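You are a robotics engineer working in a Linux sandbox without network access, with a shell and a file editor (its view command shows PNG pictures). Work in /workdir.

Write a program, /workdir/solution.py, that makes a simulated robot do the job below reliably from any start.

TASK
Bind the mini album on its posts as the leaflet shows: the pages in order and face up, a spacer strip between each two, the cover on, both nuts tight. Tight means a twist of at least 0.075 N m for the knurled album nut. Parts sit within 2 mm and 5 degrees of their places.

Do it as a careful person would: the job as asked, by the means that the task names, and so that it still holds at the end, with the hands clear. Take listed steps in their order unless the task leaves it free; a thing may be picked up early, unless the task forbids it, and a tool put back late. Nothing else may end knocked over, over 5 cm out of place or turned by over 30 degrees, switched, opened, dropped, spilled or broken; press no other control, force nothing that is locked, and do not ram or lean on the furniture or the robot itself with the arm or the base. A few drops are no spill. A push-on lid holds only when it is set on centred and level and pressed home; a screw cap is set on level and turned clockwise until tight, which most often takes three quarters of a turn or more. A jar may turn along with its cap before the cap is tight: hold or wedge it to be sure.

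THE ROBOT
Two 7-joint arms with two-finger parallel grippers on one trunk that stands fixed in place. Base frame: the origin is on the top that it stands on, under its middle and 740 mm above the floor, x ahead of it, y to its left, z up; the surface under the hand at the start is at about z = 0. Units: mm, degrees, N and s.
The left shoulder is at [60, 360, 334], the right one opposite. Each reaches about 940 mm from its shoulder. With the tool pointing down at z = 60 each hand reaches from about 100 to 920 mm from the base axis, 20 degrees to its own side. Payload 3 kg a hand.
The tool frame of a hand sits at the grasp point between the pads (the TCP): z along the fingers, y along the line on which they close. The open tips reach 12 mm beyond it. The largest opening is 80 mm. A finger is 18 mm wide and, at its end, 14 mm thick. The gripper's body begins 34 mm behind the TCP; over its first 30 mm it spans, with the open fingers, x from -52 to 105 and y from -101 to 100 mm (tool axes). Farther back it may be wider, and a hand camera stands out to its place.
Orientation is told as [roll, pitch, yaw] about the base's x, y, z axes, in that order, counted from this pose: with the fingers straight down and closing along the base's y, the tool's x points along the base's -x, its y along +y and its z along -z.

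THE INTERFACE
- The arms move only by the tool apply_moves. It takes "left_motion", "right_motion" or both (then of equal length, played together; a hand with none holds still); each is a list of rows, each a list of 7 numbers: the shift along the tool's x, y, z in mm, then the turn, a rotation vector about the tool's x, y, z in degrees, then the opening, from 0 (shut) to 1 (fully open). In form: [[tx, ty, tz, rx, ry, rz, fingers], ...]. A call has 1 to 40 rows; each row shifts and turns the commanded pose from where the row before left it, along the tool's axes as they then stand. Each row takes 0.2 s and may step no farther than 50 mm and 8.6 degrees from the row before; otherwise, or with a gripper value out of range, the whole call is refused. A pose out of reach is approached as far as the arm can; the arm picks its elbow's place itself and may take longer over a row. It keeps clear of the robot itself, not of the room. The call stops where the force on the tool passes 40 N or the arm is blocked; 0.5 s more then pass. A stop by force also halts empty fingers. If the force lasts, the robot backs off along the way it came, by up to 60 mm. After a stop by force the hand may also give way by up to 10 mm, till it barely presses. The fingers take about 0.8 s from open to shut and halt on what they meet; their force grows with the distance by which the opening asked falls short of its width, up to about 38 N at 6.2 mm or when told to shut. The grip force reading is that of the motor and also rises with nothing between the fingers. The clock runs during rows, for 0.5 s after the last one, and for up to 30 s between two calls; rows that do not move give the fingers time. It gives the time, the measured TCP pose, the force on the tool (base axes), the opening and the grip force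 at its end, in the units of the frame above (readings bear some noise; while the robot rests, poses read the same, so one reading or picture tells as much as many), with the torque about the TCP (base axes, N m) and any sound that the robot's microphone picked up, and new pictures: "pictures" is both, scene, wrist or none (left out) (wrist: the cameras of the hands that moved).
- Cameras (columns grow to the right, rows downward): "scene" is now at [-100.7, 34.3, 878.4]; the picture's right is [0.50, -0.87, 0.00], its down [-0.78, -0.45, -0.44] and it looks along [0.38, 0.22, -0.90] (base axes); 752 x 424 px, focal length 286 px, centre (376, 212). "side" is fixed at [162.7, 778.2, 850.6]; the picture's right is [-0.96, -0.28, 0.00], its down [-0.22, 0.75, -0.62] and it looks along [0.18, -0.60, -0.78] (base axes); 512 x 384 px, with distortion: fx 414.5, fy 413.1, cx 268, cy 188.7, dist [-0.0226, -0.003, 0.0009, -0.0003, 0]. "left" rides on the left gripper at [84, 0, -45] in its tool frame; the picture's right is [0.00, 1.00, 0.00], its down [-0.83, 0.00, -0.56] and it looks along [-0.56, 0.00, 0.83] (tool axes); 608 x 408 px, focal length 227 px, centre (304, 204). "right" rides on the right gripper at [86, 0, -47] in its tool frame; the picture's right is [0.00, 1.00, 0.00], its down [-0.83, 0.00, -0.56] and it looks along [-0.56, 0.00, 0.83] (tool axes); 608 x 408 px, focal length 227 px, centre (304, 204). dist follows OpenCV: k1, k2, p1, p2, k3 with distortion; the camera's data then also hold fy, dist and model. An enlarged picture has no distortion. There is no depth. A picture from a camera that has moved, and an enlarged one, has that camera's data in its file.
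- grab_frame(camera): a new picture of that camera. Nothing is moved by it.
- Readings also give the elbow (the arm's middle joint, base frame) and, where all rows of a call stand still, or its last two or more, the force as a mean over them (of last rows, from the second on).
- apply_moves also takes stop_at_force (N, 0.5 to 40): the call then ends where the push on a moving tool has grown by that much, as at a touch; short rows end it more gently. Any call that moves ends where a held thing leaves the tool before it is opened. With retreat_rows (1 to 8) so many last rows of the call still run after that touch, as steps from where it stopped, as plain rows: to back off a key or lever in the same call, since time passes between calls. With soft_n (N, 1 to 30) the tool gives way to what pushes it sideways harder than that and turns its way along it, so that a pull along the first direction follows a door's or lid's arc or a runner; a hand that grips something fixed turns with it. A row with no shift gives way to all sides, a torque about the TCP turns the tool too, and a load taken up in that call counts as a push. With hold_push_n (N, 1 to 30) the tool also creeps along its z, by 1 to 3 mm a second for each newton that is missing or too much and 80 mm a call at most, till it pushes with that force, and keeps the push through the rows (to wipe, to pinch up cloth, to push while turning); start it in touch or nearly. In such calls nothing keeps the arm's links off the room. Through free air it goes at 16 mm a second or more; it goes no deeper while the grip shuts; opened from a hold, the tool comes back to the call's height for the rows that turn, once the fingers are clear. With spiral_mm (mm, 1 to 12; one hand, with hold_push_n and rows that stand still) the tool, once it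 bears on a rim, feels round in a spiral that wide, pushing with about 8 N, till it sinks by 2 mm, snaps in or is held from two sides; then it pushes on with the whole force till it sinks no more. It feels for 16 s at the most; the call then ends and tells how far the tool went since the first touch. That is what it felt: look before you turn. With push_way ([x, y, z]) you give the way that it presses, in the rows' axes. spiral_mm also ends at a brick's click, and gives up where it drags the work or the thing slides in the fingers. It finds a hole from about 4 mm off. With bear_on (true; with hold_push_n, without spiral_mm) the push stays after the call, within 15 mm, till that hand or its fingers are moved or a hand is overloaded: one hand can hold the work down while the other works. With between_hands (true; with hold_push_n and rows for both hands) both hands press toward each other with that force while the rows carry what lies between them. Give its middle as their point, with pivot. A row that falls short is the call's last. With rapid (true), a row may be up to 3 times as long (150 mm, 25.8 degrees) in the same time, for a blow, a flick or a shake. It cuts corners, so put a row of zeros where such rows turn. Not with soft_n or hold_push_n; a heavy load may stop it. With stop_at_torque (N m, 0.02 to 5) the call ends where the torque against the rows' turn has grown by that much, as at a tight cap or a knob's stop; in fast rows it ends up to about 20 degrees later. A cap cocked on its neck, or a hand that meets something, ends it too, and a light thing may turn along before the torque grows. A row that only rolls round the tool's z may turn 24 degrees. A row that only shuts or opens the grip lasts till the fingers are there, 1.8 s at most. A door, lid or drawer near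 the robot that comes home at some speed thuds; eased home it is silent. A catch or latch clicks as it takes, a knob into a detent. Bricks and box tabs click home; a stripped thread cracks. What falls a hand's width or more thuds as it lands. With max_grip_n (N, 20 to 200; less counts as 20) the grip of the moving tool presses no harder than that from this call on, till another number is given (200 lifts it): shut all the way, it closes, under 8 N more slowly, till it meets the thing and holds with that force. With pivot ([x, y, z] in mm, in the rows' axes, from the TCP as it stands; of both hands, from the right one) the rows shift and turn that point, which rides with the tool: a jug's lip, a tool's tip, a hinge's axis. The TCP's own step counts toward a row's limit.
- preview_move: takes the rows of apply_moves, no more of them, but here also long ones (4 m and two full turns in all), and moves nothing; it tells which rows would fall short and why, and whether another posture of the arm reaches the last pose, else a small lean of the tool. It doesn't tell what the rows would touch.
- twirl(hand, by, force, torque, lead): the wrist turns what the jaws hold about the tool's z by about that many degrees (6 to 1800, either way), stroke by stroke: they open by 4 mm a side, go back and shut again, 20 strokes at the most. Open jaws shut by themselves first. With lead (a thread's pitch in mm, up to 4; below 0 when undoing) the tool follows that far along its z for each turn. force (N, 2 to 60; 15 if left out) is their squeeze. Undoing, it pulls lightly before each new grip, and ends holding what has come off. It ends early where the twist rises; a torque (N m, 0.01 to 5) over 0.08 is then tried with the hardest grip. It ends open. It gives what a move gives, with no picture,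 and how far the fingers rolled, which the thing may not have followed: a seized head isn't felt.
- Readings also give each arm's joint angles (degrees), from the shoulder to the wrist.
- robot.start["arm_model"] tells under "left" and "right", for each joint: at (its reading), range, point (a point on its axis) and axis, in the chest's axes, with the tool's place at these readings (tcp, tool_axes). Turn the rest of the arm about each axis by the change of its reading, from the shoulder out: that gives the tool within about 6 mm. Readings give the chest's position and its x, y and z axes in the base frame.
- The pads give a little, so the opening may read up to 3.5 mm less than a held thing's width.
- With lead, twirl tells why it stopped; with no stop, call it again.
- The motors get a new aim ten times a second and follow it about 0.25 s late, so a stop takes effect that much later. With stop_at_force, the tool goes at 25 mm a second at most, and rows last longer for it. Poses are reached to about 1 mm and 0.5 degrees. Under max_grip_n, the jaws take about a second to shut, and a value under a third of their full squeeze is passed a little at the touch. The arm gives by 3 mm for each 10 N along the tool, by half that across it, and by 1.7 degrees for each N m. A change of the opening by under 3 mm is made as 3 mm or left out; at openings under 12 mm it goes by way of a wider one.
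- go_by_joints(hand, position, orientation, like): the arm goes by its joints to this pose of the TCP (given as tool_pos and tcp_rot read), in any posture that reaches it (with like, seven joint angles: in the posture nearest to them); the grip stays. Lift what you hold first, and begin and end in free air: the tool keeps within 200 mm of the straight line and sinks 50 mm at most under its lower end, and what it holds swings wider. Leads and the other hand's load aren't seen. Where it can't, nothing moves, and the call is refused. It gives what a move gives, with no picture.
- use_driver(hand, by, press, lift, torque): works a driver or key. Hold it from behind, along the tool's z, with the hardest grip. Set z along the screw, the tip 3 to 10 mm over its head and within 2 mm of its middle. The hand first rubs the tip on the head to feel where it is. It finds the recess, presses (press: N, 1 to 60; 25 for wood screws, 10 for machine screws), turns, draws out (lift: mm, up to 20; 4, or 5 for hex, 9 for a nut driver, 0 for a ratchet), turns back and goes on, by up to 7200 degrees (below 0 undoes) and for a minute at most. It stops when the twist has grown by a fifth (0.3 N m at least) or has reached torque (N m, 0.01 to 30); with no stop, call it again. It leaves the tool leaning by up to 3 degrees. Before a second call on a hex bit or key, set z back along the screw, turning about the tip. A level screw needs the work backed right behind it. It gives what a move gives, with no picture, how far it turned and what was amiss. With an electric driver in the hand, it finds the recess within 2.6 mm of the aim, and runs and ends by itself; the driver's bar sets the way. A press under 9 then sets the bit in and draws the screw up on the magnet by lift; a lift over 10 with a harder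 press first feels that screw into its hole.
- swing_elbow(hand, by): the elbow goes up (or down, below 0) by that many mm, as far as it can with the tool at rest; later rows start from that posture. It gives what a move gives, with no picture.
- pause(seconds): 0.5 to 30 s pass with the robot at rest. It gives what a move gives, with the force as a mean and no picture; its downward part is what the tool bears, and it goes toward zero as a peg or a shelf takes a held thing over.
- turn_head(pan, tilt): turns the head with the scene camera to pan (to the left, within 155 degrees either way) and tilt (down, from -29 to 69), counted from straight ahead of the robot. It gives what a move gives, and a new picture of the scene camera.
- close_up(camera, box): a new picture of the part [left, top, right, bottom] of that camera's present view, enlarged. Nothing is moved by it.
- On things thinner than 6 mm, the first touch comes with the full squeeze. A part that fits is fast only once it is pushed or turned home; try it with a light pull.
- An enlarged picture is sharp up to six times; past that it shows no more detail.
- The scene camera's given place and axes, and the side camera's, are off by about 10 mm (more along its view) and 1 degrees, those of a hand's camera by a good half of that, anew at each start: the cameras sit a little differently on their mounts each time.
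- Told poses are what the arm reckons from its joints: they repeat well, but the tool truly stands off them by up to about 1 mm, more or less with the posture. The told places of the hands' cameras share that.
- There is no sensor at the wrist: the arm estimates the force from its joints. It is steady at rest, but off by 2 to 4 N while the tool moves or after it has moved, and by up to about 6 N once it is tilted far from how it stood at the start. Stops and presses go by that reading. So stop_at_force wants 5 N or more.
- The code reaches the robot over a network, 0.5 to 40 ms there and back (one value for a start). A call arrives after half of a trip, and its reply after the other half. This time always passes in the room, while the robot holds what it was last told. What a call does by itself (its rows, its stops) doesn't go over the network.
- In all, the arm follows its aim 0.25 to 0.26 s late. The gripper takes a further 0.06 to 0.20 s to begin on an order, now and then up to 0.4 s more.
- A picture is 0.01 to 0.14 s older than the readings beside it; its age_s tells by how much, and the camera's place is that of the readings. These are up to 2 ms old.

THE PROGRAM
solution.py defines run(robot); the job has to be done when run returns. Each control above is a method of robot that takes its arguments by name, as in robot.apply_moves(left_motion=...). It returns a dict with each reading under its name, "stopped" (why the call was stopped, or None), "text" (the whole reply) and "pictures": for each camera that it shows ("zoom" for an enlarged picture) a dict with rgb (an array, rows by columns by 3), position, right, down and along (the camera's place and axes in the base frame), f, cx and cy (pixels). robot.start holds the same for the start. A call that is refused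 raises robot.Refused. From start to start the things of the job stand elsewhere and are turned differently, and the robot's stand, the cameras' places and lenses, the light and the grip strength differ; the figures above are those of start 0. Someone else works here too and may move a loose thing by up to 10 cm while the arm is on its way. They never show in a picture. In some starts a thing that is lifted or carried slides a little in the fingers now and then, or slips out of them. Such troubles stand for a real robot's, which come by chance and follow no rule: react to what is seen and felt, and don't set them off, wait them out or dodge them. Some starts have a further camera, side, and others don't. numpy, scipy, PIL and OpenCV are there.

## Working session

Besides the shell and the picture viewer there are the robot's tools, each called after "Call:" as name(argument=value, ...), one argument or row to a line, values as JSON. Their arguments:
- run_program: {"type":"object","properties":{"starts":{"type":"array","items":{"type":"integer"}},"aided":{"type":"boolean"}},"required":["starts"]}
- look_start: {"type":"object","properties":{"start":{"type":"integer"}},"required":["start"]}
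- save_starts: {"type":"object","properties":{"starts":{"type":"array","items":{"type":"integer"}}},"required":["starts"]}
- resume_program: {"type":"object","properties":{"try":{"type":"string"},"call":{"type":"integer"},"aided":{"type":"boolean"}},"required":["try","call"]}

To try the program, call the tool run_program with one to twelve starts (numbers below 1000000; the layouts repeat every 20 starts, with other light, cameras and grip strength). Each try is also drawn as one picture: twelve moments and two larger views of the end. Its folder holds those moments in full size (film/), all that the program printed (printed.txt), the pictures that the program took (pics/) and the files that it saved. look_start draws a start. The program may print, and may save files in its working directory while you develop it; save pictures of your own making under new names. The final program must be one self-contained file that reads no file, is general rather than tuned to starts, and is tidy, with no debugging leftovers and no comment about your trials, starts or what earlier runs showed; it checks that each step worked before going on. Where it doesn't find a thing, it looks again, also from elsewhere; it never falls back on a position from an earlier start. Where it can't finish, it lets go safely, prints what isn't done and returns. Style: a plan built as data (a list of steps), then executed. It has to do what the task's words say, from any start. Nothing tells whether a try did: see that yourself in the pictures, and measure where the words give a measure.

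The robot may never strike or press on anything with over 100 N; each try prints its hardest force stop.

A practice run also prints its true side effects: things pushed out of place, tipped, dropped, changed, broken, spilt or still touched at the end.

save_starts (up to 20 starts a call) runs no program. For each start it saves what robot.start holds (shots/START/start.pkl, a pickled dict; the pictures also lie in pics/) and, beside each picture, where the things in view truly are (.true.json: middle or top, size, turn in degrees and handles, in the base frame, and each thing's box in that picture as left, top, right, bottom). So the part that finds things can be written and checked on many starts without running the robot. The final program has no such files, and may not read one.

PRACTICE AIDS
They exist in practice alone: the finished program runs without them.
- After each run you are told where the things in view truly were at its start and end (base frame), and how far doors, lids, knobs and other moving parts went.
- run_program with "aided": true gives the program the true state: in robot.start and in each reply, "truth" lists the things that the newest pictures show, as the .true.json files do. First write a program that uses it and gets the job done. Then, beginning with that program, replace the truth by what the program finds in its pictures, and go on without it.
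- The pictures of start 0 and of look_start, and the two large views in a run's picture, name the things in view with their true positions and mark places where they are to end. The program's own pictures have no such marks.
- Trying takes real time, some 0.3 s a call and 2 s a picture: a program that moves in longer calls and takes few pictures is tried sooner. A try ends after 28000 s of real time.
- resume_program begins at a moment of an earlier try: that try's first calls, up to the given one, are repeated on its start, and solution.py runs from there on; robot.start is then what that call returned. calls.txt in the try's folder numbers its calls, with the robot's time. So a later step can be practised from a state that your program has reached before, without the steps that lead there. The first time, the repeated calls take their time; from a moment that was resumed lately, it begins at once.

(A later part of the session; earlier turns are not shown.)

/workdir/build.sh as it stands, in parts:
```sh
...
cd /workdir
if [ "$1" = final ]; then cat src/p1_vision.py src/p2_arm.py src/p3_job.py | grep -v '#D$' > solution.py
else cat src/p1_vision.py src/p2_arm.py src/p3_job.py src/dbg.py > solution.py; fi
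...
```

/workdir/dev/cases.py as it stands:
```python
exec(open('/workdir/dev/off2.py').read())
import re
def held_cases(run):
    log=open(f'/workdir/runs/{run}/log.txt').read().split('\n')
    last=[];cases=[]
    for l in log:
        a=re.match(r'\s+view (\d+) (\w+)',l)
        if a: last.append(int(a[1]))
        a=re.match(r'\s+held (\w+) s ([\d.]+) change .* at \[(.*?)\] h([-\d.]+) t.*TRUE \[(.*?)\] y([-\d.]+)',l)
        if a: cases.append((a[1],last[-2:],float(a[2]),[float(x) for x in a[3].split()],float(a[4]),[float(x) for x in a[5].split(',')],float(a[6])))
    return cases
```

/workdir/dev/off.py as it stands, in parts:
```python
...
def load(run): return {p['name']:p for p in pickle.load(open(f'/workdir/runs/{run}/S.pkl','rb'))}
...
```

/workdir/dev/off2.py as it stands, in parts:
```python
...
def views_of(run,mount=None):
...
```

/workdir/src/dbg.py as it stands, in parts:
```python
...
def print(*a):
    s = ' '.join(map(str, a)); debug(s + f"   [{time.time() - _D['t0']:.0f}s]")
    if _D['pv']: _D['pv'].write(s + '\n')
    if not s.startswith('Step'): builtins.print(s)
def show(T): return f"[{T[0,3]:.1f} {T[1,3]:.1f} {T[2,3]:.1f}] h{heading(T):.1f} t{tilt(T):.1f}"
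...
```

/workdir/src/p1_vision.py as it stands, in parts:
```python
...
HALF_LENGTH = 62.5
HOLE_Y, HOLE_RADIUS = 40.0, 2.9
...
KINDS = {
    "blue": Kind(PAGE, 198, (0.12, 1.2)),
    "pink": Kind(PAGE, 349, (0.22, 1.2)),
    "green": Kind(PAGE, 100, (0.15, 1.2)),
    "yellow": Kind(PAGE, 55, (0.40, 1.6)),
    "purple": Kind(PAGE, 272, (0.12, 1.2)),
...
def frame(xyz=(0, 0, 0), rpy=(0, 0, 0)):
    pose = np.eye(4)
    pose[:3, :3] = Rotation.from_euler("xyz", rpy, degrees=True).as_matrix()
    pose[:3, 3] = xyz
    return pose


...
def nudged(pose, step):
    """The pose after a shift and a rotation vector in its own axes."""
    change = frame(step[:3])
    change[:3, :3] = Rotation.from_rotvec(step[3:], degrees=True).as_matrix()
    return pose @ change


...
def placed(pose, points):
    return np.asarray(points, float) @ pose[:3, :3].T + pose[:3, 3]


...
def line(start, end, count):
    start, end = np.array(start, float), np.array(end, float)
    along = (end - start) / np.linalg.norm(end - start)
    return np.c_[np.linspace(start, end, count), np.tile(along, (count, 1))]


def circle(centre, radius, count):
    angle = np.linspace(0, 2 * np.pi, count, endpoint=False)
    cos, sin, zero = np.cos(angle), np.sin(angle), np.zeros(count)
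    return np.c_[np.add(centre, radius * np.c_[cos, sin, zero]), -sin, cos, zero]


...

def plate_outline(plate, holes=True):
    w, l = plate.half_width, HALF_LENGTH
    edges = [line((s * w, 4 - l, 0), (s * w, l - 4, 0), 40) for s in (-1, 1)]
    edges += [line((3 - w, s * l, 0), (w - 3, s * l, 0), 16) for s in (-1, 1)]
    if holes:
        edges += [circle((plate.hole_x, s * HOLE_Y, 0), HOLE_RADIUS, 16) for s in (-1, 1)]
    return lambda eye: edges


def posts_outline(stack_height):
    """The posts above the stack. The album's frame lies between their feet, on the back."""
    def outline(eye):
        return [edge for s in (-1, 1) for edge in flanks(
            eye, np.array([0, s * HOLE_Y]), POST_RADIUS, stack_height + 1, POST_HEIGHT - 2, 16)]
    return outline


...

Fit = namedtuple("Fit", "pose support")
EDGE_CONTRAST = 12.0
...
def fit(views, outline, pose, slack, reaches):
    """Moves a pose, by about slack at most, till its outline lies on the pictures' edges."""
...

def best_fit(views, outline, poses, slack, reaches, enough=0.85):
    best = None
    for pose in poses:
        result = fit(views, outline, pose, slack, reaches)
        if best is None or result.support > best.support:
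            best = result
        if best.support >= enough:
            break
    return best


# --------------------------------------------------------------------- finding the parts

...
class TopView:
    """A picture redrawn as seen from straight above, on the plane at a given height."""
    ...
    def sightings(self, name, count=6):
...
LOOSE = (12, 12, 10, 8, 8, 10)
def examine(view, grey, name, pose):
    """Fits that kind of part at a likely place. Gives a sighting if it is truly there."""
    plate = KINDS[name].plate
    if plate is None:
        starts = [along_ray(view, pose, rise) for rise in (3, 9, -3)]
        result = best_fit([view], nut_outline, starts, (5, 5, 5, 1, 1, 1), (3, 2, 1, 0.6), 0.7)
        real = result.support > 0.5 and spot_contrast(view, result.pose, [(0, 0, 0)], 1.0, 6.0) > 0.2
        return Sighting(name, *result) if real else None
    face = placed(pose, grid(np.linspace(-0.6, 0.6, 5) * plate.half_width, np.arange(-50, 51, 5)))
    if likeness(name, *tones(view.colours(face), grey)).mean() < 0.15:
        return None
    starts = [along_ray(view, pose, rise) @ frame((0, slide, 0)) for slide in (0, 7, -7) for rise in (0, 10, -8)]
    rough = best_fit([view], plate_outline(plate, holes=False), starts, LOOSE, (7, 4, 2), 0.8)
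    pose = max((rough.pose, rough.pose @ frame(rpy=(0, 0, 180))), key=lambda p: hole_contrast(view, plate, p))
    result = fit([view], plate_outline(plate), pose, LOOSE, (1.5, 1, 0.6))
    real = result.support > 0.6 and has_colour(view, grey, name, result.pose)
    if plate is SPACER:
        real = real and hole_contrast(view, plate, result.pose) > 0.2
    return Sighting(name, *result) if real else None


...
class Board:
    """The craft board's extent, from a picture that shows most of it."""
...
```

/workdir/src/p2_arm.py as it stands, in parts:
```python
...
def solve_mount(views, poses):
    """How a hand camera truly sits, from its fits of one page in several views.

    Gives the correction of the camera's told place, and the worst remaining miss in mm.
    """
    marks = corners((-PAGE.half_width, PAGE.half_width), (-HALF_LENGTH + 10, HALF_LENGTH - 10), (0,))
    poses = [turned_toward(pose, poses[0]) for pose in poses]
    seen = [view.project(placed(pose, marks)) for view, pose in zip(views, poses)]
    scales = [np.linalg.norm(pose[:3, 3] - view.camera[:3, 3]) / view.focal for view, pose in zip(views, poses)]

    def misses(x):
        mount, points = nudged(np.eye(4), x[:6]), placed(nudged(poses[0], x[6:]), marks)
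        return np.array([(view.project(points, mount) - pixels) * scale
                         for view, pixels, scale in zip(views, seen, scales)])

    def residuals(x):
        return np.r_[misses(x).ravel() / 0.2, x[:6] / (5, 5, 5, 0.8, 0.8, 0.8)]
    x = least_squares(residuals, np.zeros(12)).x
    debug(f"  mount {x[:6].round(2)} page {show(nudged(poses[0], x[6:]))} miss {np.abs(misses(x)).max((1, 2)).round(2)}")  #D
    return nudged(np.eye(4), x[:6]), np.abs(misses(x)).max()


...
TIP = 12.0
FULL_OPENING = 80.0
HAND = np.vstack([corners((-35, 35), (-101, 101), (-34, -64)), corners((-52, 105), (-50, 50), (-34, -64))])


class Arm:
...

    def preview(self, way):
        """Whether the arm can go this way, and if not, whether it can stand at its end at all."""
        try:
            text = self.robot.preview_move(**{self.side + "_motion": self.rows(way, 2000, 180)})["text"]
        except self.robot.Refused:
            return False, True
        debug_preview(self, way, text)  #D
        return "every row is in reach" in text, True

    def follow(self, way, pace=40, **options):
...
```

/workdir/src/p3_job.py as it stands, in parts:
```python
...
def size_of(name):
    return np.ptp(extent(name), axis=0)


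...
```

View /workdir/dev/a.png

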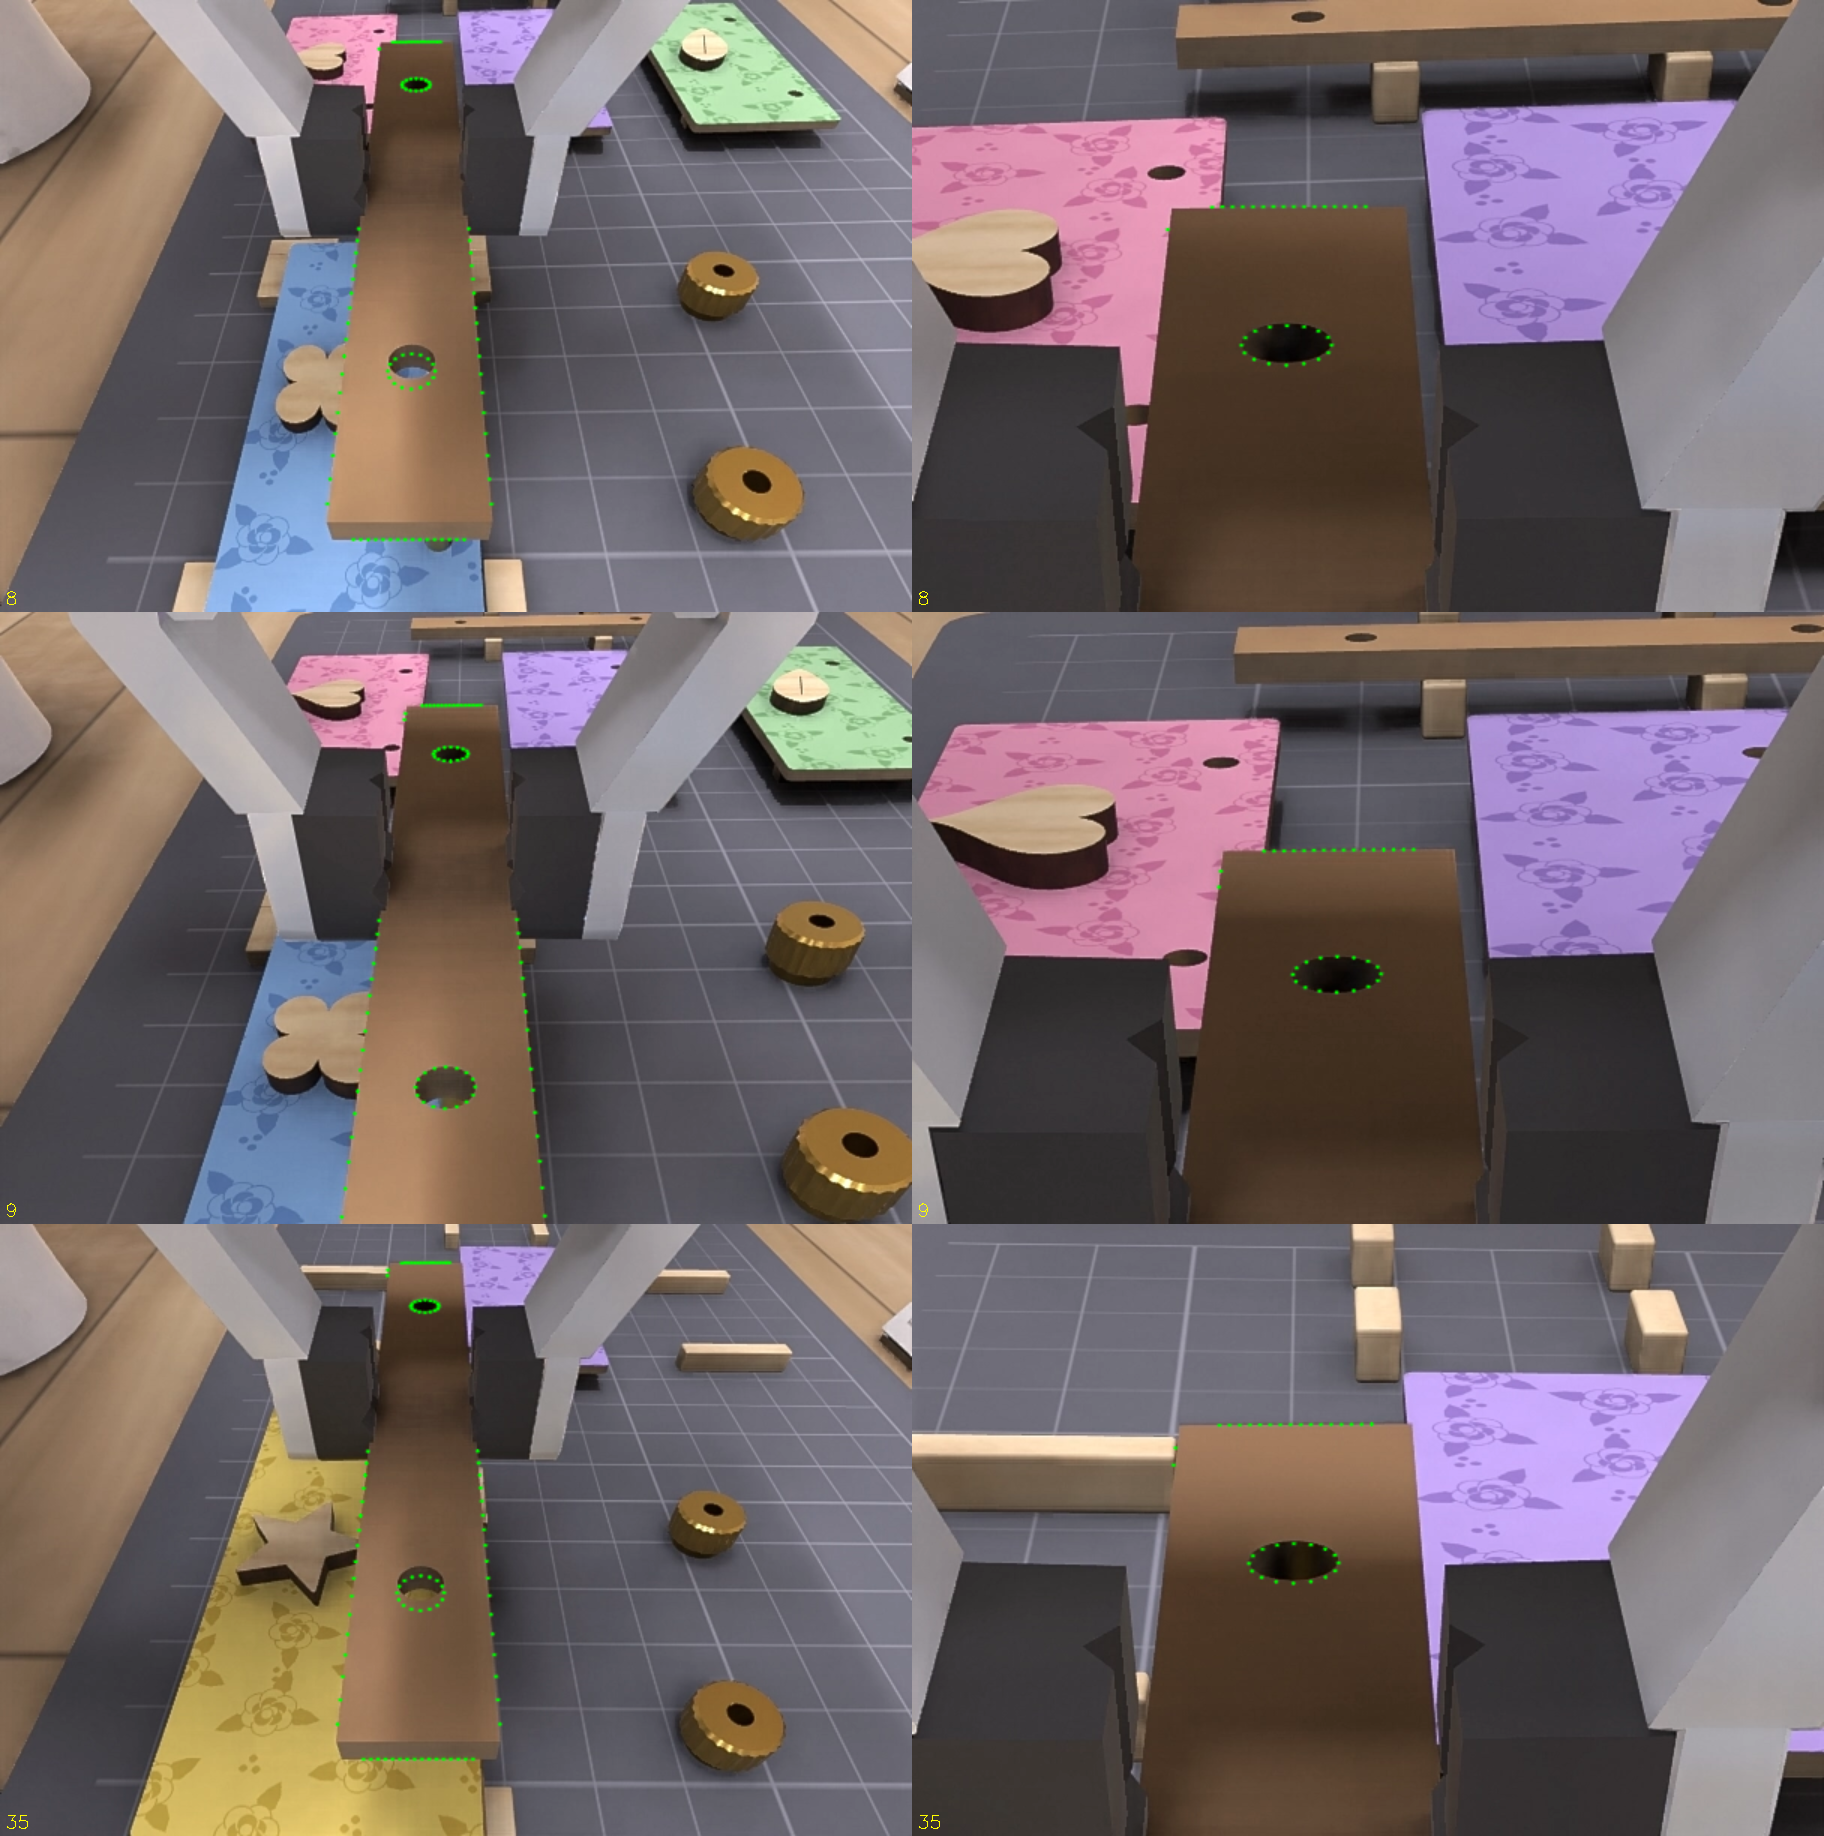

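```bash
cd /workdir && python3 - <<'E'
import re,collections
cur=None;c=collections.OrderedDict()
for l in open('runs/011_start1/pv.txt'):
    if l.startswith('Step'): cur=l.strip(); c[cur]=collections.Counter(); continue
    if l.startswith(('left','right')):
        k='ok' if 'every row is in reach' in l else ('noposture' if 'no clear posture' in l else 'other')
        c[cur][l.split()[0]+' '+k]+=1
for k,v in c.items(): print(k,dict(v))
E
grep -m3 "no clear" runs/011_start1/pv.txt | cut -c1-500; grep -v "no clear\|every row\|^Step\|Trying" runs/011_start1/pv.txt | cut -c1-330 | awk 'NR%25==1' | head -20
```

```text
Step 1: draw the hands back {'left ok': 1}
Step 2: find the board and the parts {'right ok': 1}
Step 3: read the leaflet {'right ok': 1}
Step 4: calibrate the right camera {'right ok': 9}
Step 5: calibrate the left camera {'right ok': 1, 'left ok': 7, 'left other': 10}
Step 6: find the posts {'left ok': 1, 'right ok': 2}
Step 7: put on page 1 {'right ok': 26}
Step 8: put on spacer 1 {'right ok': 10}
Step 9: put on page 2 {'right noposture': 15, 'right ok': 11, 'left noposture': 584, 'left other': 136, 'left ok': 8}
Step 10: put on spacer 2 {'right noposture': 84, 'right ok': 10, 'left ok': 8, 'left other': 5}
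Step 11: put on page 3 {'right noposture': 6, 'right ok': 9}
Step 12: put on spacer 3 {'right noposture': 84, 'right ok': 10, 'left ok': 8}
Step 13: put on page 4 {'right ok': 41, 'right noposture': 3}
Step 14: put on spacer 4 {'right ok': 10}
Step 15: put on page 5 {'right ok': 11}
Step 16: put on the cover {'right ok': 81, 'right other': 1}
right 4 [255.8 360.8 30.7] h90.1 t0.8 right hand would fall short: row 2, 3, 4 (row 2: the arm would meet the robot's body; short by 31.0 mm and 0.0 degrees; no clear posture reaches the last pose from here; it does with the tool turned by [11.0, 11.0, 0.0] degrees about the base axes)
right 5 [255.8 360.8 30.7] h90.1 t0.8 right hand would fall short: row 3, 4, 5 (row 3: the arm would meet the other arm; short by 25.0 mm and 0.0 degrees; no clear posture reaches the last pose from here; it does with the tool turned by [11.0, 11.0, 0.0] degrees about the base axes)
right 6 [255.8 360.8 30.7] h90.1 t0.8 right hand would fall short: row 4, 5, 6 (row 4: the arm would meet the other arm; short by 40.0 mm and 0.0 degrees; no clear posture reaches the last pose from here; it does with the tool turned by [11.0, 11.0, 0.0] degrees about the base axes)
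The leaflet's order: blue, pink, green, yellow, purple
left 10 [255.8 410.8 28.5] h90.1 t0.8 left hand would fall short: row 7, 8, 9, 10 (row 7: joint 4, 7 at its end (1 is at the shoulder); short by 57.0 mm and 36.0 degrees; another posture of the arm reaches the last pose)
left 11 [255.8 402.8 28.6] h90.1 t15.8 left hand would fall short: row 8, 9, 10, 11 (row 8: joint 4, 7 at its end (1 is at the shoulder); short by 82.0 mm and 46.0 degrees; another posture of the arm reaches the last pose)
left 4 [255.8 402.8 28.6] h90.1 t30.8 left hand would fall short: row 2, 3 (row 2: joint 4 at its end (1 is at the shoulder); short by 6.0 mm and 1.0 degrees; another posture of the arm reaches the last pose)
left 8 [255.2 401.6 23.6] h-89.9 t10.1 left hand would fall short: row 2, 5, 6, 7, 8 (row 2: joint 4 at its end (1 is at the shoulder); short by 63.0 mm and 38.0 degrees; another posture of the arm reaches the last pose)
left 8 [255.4 309.6 23.8] h-89.9 t14.9 left hand would fall short: row 6, 7, 8 (row 6: joint 4 at its end (1 is at the shoulder); short by 26.0 mm and 11.0 degrees; another posture of the arm reaches the last pose)
left 4 [330.0 620.0 300.0] h45.0 t0.0 left hand would fall short: row 2, 3, 4 (row 2: joint 2, 7 at its end (1 is at the shoulder); short by 165.0 mm and 10.0 degrees; another posture of the arm reaches the last pose)
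```

```bash
cd /workdir && python3 - <<'E'
s=open('src/p1_vision.py').read()
old=s[s.index('def plate_outline'):s.index('def posts_outline')]
new='''def plate_outline(plate, holes=True, at_foot=False):
    """The rim of the top face; at_foot takes the sides that face the camera at their foot instead."""
    w, l = plate.half_width, HALF_LENGTH
    bores = [circle((plate.hole_x, s * HOLE_Y, 0), HOLE_RADIUS, 16) for s in (-1, 1)] if holes else []

    def outline(eye):
        sides = [(s, -plate.thickness * (at_foot and s * eye[0] > w)) for s in (-1, 1)]
        ends = [(s, -plate.thickness * (at_foot and s * eye[1] > l)) for s in (-1, 1)]
        return ([line((s * w, 4 - l, z), (s * w, l - 4, z), 40) for s, z in sides]
                + [line((3 - w, s * l, z), (w - 3, s * l, z), 16) for s, z in ends] + bores)
    return outline


'''
s=s.replace(old,new)
s=s.replace('Fit = namedtuple("Fit", "pose support")','Fit = namedtuple("Fit", "pose support")')
old=s[s.index('def best_fit'):s.index('# --------------------------------------------------------------------- finding')]
new='''def best_fit(views, outlines, poses, slack, reaches, enough=0.85):
    best = None
    for pose in poses:
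        results = [fit(views, outline, pose, slack, reaches) for outline in outlines]
        best = max(([best] if best else []) + results, key=lambda result: result.support)
        if best.support >= enough:
            break
    return best


def outlines_of(name):
    plate = KINDS[name].plate
    return [plate_outline(plate), plate_outline(plate, at_foot=True)] if plate else [nut_outline]


'''
s=s.replace(old,new)
s=s.replace('best_fit([view], nut_outline,','best_fit([view], [nut_outline],')
s=s.replace('best_fit([view], plate_outline(plate, holes=False),','best_fit([view], [plate_outline(plate, holes=False)],')
s=s.replace('result = fit([view], plate_outline(plate), pose, LOOSE, (1.5, 1, 0.6))','result = best_fit([view], outlines_of(name), [pose], LOOSE, (2, 1.5, 1, 0.6))')
open('src/p1_vision.py','w').write(s)
E
cat > dev/t5.py <<'E'
exec(open('/workdir/dev/cases.py').read())
m=np.load('/tmp/m1.npy'); V=views_of('011_start1',m); cases=held_cases('011_start1'); ims=[]
for k,(name,ids,s,at,h,tr,ty) in enumerate(cases):
    views=[V[i] for i in ids]; tool=views[0].tool
    if views[0].side!='right' or k>50: continue
    th=size_of(name)[2]
    true=frame((tr[0],tr[1],tr[2]+(-1 if name in ('blue','pink','green','yellow') else th/2)),(0,0,ty+90))
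    local=np.linalg.inv(tool)@true
    out=[]
    t=time.time()
    for dx,dz in ((0,0),(3,0),(0,3),(12,-2)):
        g=frame((dx,-local[1,3],dz))@local
        slides=sorted(product((0,-7,7,-15,15),(0,-2.5,2.5),(0,-6,6,-14,14)),key=lambda s:abs(s[0])+2*abs(s[1])+abs(s[2]))
        starts=[tool@frame((x,0,TIP-3+z),(0,p,0))@frame((0,0,3-TIP))@g for x,z,p in slides]
        r=best_fit(views,outlines_of(name),starts,(5,5,3,8,8,5),(4,2,1,0.6,0.4),0.85)
        out.append(f"{r.support:.2f} {(r.pose[:3,3]-true[:3,3]).round(1)}")
    print(k,name,ids,s,'|',' '.join(out),f"{(time.time()-t)/4:.2f}")
E
python3 dev/t5.py
```

```text
0 blue [22, 23] 0.49 | 0.93 [1.4 1.  1. ] 0.93 [1.4 1.  1. ] 0.93 [1.4 1.  1. ] 0.93 [1.4 1.  1. ] 0.36
1 blue [24, 25] 0.5 | 0.98 [1.2 1.  0.8] 0.98 [1.2 1.  0.8] 0.98 [1.2 1.  0.8] 0.98 [1.2 1.  0.8] 0.32
2 blue [28, 29] 0.49 | 0.96 [1.  1.1 0.9] 0.96 [1.  1.1 0.9] 0.96 [1.  1.1 0.9] 0.86 [1.  1.1 0.9] 0.23
3 blue [30, 31] 0.5 | 0.99 [0.9 1.  0.6] 0.99 [0.9 1.  0.6] 0.99 [0.9 1.  0.6] 0.99 [0.9 1.  0.6] 0.36
4 blue [34, 35] 0.51 | 0.91 [1.1 1.3 1.2] 0.91 [1.1 1.3 1.2] 0.91 [1.1 1.3 1.2] 0.91 [1.1 1.3 1.2] 0.59
5 blue [36, 37] 0.96 | 0.97 [0.7 0.5 1.4] 0.97 [0.7 0.5 1.4] 0.97 [0.7 0.5 1.4] 0.97 [0.7 0.5 1.4] 0.10
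6 blue [38, 39] 0.96 | 0.94 [1.1 0.3 1.4] 0.94 [1.1 0.3 1.4] 0.94 [1.1 0.3 1.4] 0.94 [1.1 0.3 1.4] 0.10
7 blue [40, 41] 0.88 | 0.91 [1.1 0.9 0.8] 0.91 [1.1 0.9 0.8] 0.91 [1.1 0.9 0.8] 0.91 [1.1 0.9 0.8] 0.23
8 spacer [46, 47] 0.5 | 0.94 [0.7 0.7 0.7] 0.94 [0.7 0.7 0.7] 0.94 [0.7 0.7 0.7] 0.94 [0.7 0.7 0.7] 0.19
9 spacer [48, 49] 0.74 | 0.99 [1.  0.6 0.4] 0.99 [1.  0.6 0.4] 0.99 [1.  0.6 0.4] 0.99 [1.  0.6 0.4] 0.18
10 spacer [50, 51] 0.71 | 0.79 [ 0.8  0.5 -0.1] 0.79 [ 0.8  0.5 -0.1] 0.79 [ 0.8  0.5 -0.1] 0.79 [ 0.8  0.5 -0.1] 5.59
11 spacer [52, 53] 0.75 | 0.88 [0.6 0.6 1.2] 0.88 [0.7 0.6 1.2] 0.88 [0.6 0.6 1.2] 0.88 [0.7 0.6 1.2] 0.19
13 pink [62, 63] 0.55 | 1.00 [1.1 1.  1.3] 1.00 [1.1 1.  1.3] 1.00 [1.1 1.  1.3] 1.00 [1.1 1.  1.3] 0.14
14 pink [64, 65] 0.74 | 0.97 [0.4 0.5 1. ] 0.97 [0.4 0.5 1. ] 0.97 [0.4 0.5 1. ] 0.97 [0.4 0.5 1. ] 0.14
15 pink [66, 67] 0.96 | 0.96 [0.4 1.3 0.8] 0.96 [0.4 1.3 0.9] 0.96 [0.4 1.3 0.8] 0.96 [0.4 1.3 0.8] 0.42
16 pink [68, 69] 0.83 | 0.89 [1.1 0.4 1.1] 0.89 [1.1 0.4 1.1] 0.89 [1.1 0.4 1.1] 0.89 [1.1 0.4 1.1] 0.15
18 spacer [78, 79] 0.7 | 0.98 [1.  0.3 0.8] 0.98 [1.  0.3 0.8] 0.98 [1.  0.3 0.8] 0.85 [ 1.  -1.6  1.3] 0.19
19 spacer [80, 81] 0.87 | 0.91 [0.8 0.4 1.1] 0.91 [0.8 0.4 1.1] 0.90 [0.8 0.4 1.1] 0.92 [0.8 0.4 1.1] 0.30
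20 green [86, 87] 0.96 | 0.97 [1.  1.  1.3] 0.97 [1.  1.  1.3] 0.97 [1.  1.  1.3] 0.97 [1.  1.  1.3] 0.24
21 green [88, 89] 0.95 | 0.98 [1.4 0.4 1.2] 0.98 [1.4 0.4 1.2] 0.98 [1.4 0.4 1.2] 0.98 [1.4 0.4 1.2] 0.16
23 spacer [98, 99] 0.78 | 0.98 [0.8 0.4 0.9] 0.98 [0.8 0.4 0.9] 0.98 [0.8 0.4 0.9] 0.98 [0.8 0.4 0.9] 0.21
24 spacer [100, 101] 0.81 | 0.85 [0.5 0.9 0.8] 0.86 [0.5 1.  0.8] 0.85 [0.5 0.9 0.8] 0.85 [0.5 1.  0.8] 2.70
25 yellow [106, 107] 0.51 | 1.00 [0.9 0.6 0.8] 1.00 [0.9 0.6 0.8] 1.00 [0.9 0.6 0.8] 1.00 [0.9 0.6 0.8] 0.16
26 yellow [108, 109] 0.6 | 0.97 [0.8 0.6 0.6] 0.97 [0.8 0.6 0.6] 0.97 [0.8 0.6 0.6] 0.97 [0.8 0.6 0.6] 1.81
27 yellow [112, 113] 0.48 | 0.93 [1.2 1.3 1.1] 0.93 [1.2 1.3 1.1] 0.93 [1.2 1.3 1.1] 0.93 [1.2 1.3 1.1] 0.41
28 yellow [114, 115] 0.48 | 0.97 [0.5 0.1 1.3] 0.97 [0.5 0.1 1.3] 0.97 [0.5 0.1 1.3] 0.97 [0.5 0.1 1.3] 0.17
29 yellow [118, 119] 0.58 | 0.99 [1.  1.  1.6] 0.99 [1.  1.  1.6] 0.99 [1.  1.  1.6] 0.99 [1.  1.  1.6] 0.16
30 yellow [120, 121] 0.97 | 1.00 [0.5 0.3 0.7] 1.00 [0.5 0.3 0.7] 1.00 [0.5 0.3 0.7] 1.00 [0.5 0.3 0.7] 0.53
31 yellow [124, 125] 0.51 | 0.98 [1.3 0.8 1.6] 0.98 [1.3 0.8 1.6] 0.98 [1.3 0.8 1.6] 0.98 [1.3 0.8 1.6] 0.14
32 yellow [126, 127] 0.49 | 1.00 [0.2 0.8 1. ] 1.00 [0.2 0.8 1. ] 1.00 [0.2 0.8 1. ] 0.90 [0.2 0.8 1. ] 2.17
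33 yellow [131, 132] 0.62 | 1.00 [0.4 0.9 1.1] 1.00 [0.4 0.9 1.1] 1.00 [0.4 0.9 1.1] 1.00 [0.4 0.9 1.1] 0.15
34 yellow [133, 134] 0.94 | 0.97 [0.9 0.8 1.5] 0.97 [0.9 0.8 1.5] 0.97 [0.9 0.8 1.5] 0.97 [0.9 0.8 1.5] 0.11
35 spacer [139, 140] 0.63 | 0.94 [1.3 0.1 0.8] 0.94 [1.3 0.1 0.8] 0.94 [1.3 0.1 0.8] 0.94 [1.3 0.1 0.8] 0.21
36 spacer [141, 142] 0.76 | 0.97 [1.2 0.7 0.5] 0.97 [1.2 0.7 0.5] 0.97 [1.2 0.7 0.5] 0.97 [1.2 0.7 0.5] 0.64
37 spacer [143, 144] 0.94 | 0.96 [1.6 0.8 1.1] 0.96 [1.6 0.8 1.1] 0.96 [1.6 0.8 1.1] 0.95 [1.6 0.8 1.2] 0.31
38 spacer [145, 146] 0.82 | 0.87 [0.8 0.7 1.5] 0.87 [0.8 0.7 1.5] 0.89 [0.8 0.9 1.4] 0.87 [0.8 0.7 1.5] 0.62
39 purple [151, 152] 0.51 | 0.88 [1.2 0.3 0.1] 0.88 [1.2 0.3 0.1] 0.88 [1.2 0.3 0.1] 0.88 [1.2 0.3 0.1] 0.38
40 purple [153, 154] 0.55 | 0.90 [ 0.9  0.4 -0.5] 0.90 [ 0.9  0.4 -0.5] 0.90 [ 0.9  0.4 -0.5] 0.90 [ 0.9  0.4 -0.5] 0.21
41 purple [155, 156] 0.5 | 0.91 [1.  0.1 0.4] 0.91 [1.  0.1 0.4] 0.91 [1.  0.1 0.4] 0.86 [1.  0.1 0.4] 0.12
42 purple [157, 158] 0.53 | 0.90 [ 1.4  0.4 -0.2] 0.90 [ 1.4  0.4 -0.2] 0.90 [ 1.4  0.4 -0.2] 0.90 [ 1.4  0.4 -0.2] 0.26
43 purple [159, 160] 0.68 | 0.86 [1.3 0.  0.2] 0.86 [1.3 0.  0.2] 0.86 [1.3 0.  0.2] 0.86 [1.3 0.  0.2] 0.34
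44 purple [161, 162] 0.85 | 0.83 [ 0.7  0.1 -0.3] 0.83 [ 0.7  0.1 -0.3] 0.83 [ 0.7  0.1 -0.3] 0.83 [ 0.7  0.1 -0.3] 6.43
45 cover [167, 168] 0.46 | 0.89 [ 1.2 -0.   0.2] 0.92 [ 1.2 -0.   0.2] 0.89 [ 1.2 -0.   0.2] 0.89 [ 1.2 -0.   0.2] 0.26
46 cover [169, 170] 0.56 | 0.93 [ 0.4  0.4 -0.2] 0.94 [ 0.4  0.3 -0.2] 0.93 [ 0.4  0.4 -0.2] 0.94 [ 0.4  0.3 -0.2] 0.06
47 cover [173, 174] 0.49 | 0.87 [ 1.3 -0.1 -0. ] 0.89 [ 1.3 -0.1 -0. ] 0.87 [ 1.3 -0.1 -0. ] 0.87 [ 1.3 -0.1 -0. ] 0.64
48 cover [175, 176] 0.54 | 0.96 [ 0.8  0.1 -0.5] 0.97 [ 0.8  0.1 -0.5] 0.96 [ 0.8  0.1 -0.5] 0.97 [ 0.8  0.1 -0.4] 0.06
49 cover [179, 180] 0.49 | 0.89 [ 1.2  1.  -0.1] 0.89 [ 1.2  1.  -0.1] 0.90 [ 1.2  1.  -0.1] 0.89 [ 1.2  1.  -0.1] 0.67
50 cover [181, 182] 0.45 | 0.91 [ 1.1 -0.   0.4] 0.91 [ 1.1 -0.   0.4] 0.91 [ 1.1 -0.   0.4] 0.91 [ 1.1 -0.   0.4] 0.06
```

```bash
cd /workdir && python3 - <<'E'
s=open('src/p2_arm.py').read()
s=s.replace('''    Gives the correction of the camera's told place, and the worst remaining miss in mm.
''','''    Gives the correction of the camera's told place, the worst remaining miss and
    how uncertain the views leave the camera's place, both in mm.
''')
s=s.replace('''    x = least_squares(residuals, np.zeros(12)).x
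''','''    solution = least_squares(residuals, np.zeros(12))
    x, doubt = solution.x, np.sqrt(np.diag(np.linalg.inv(solution.jac.T @ solution.jac))[:3].max())
''')
s=s.replace('''miss {np.abs(misses(x)).max((1, 2)).round(2)}")  #D
    return nudged(np.eye(4), x[:6]), np.abs(misses(x)).max()''','''miss {np.abs(misses(x)).max((1, 2)).round(2)} doubt {doubt:.2f}")  #D
    return nudged(np.eye(4), x[:6]), np.abs(misses(x)).max(), doubt''')
s=s.replace('''        return "every row is in reach" in text, True
''','''        return "every row is in reach" in text, "no clear posture" not in text
''')
s=s.replace('''    def preview(self, way):''','''    def might_reach(self, pose):
        """A rough test that spares previews: the wrist is neither too near the shoulder nor too far."""
        reach = placed(pose, WRIST) - SHOULDER * (1, self.outward, 1)
        return np.linalg.norm(reach) > 240 and np.linalg.norm(reach[:2]) < 840

    def preview(self, way):''')
s=s.replace('''FULL_OPENING = 80.0
''','''FULL_OPENING = 80.0
SHOULDER, WRIST = np.array([60.0, 360.0, 334.0]), np.array([0.0, 0.0, -207.0])
''')
open('src/p2_arm.py','w').write(s)
E
cat > dev/t3.py <<'E'
exec(open('/workdir/dev/off2.py').read())
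V=views_of('011_start1'); b=Board(V[0]); vs=[];ps=[]
for i in range(2,11):
    t=time.time();v=V[i]; top=TopView(v,20,b,np.array([343,-20,21]))
    f=top.sightings('blue',4); print(i,[(show(x.pose),round(x.support,2)) for x in f],round(time.time()-t,2))
    vs.append(v);ps.append(f[0].pose)
m,miss,d=solve_mount(vs,ps)
for sel in ([0,1,2,3,4,5],[0,1,6,7],[0,1,4,6,7],[0,1,7],[0,1,4,7],[0,1,4,7,8],[0,4,7,8],[0,1,2,3,6,7],[0,1,2,6,7],[1,2,3,4,6,7],[0,2,3,5,6,7]): print(sel,end='');solve_mount([vs[i] for i in sel],[ps[i] for i in sel])
E
python3 dev/t3.py
```

```text
2 [('[339.4 -18.3 22.2] h-0.3 t0.1', np.float64(1.0))] 0.85
3 [('[339.5 -15.9 21.1] h-0.2 t0.1', np.float64(1.0))] 0.85
4 [('[339.5 -18.5 22.5] h-0.3 t0.3', np.float64(1.0))] 0.83
5 [('[339.6 -18.0 22.2] h-0.3 t0.1', np.float64(1.0))] 0.79
6 [('[339.5 -20.0 22.6] h-0.4 t0.1', np.float64(0.98))] 0.87
7 [('[340.0 -18.1 22.9] h-0.3 t0.0', np.float64(1.0))] 0.6
8 [('[338.6 -20.5 22.4] h-0.3 t0.3', np.float64(1.0))] 0.9
9 [('[342.1 -19.0 22.3] h-0.3 t0.3', np.float64(1.0))] 0.87
10 [('[341.7 -21.3 22.8] h-0.3 t0.4', np.float64(1.0))] 0.87
  mount [-1.86 -3.78  3.25  0.16  0.35 -0.09] page [340.5 -19.8 17.3] h-0.0 t0.2 miss [0.29 0.11 0.16 0.22 0.11 0.18 0.3  0.16 0.47] doubt 0.17
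[0, 1, 2, 3, 4, 5]  mount [ 1.93 -3.29  3.36  0.22  0.34 -0.12] page [336.7 -19.5 17.4] h-0.0 t0.3 miss [0.21 0.04 0.1  0.2  0.07 0.13] doubt 4.64
[0, 1, 6, 7]  mount [-1.76 -4.17  3.33  0.02  0.36 -0.11] page [340.3 -19.9 17.3] h-0.0 t0.2 miss [0.21 0.11 0.08 0.14] doubt 0.73
[0, 1, 4, 6, 7]  mount [-1.5  -4.18  3.31  0.01  0.26  0.03] page [340.3 -19.9 17.3] h-0.2 t0.2 miss [0.22 0.12 0.05 0.1  0.15] doubt 0.44
[0, 1, 7]  mount [-1.73 -3.96  3.5   0.13  0.3  -0.2 ] page [340.4 -19.9 17.1] h0.0 t0.3 miss [0.1  0.13 0.07] doubt 0.76
[0, 1, 4, 7]  mount [-1.48 -3.91  3.32  0.11  0.22  0.01] page [340.4 -19.9 17.2] h-0.2 t0.2 miss [0.17 0.15 0.07 0.06] doubt 0.57
[0, 1, 4, 7, 8]  mount [-1.59 -4.08  3.37  0.05  0.22  0.13] page [340.5 -19.9 17.2] h-0.3 t0.2 miss [0.17 0.17 0.1  0.18 0.27] doubt 0.45
[0, 4, 7, 8]  mount [-1.16 -3.77  2.93  0.04  0.04  0.27] page [340.5 -19.9 17.7] h-0.5 t0.2 miss [0.12 0.04 0.13 0.25] doubt 0.67
[0, 1, 2, 3, 6, 7]  mount [-1.71 -4.14  3.28  0.03  0.35 -0.11] page [340.3 -19.9 17.3] h-0.0 t0.2 miss [0.21 0.13 0.12 0.21 0.12 0.13] doubt 0.39
[0, 1, 2, 6, 7]  mount [-1.74 -4.25  3.37 -0.01  0.35 -0.1 ] page [340.3 -19.9 17.2] h-0.0 t0.1 miss [0.21 0.12 0.12 0.11 0.16] doubt 0.42
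[1, 2, 3, 4, 6, 7]  mount [-1.66 -4.06  3.27  0.06  0.33 -0.11] page [340.3 -19.8 17.3] h-0.0 t0.1 miss [0.11 0.13 0.18 0.09 0.13 0.12] doubt 0.35
[0, 2, 3, 5, 6, 7]  mount [-1.66 -1.72  0.26  0.18  0.33 -0.12] page [340.3 -19.8 20.9] h-0.0 t0.2 miss [0.27 0.17 0.19 0.14 0.17 0.1 ] doubt 4.06
```

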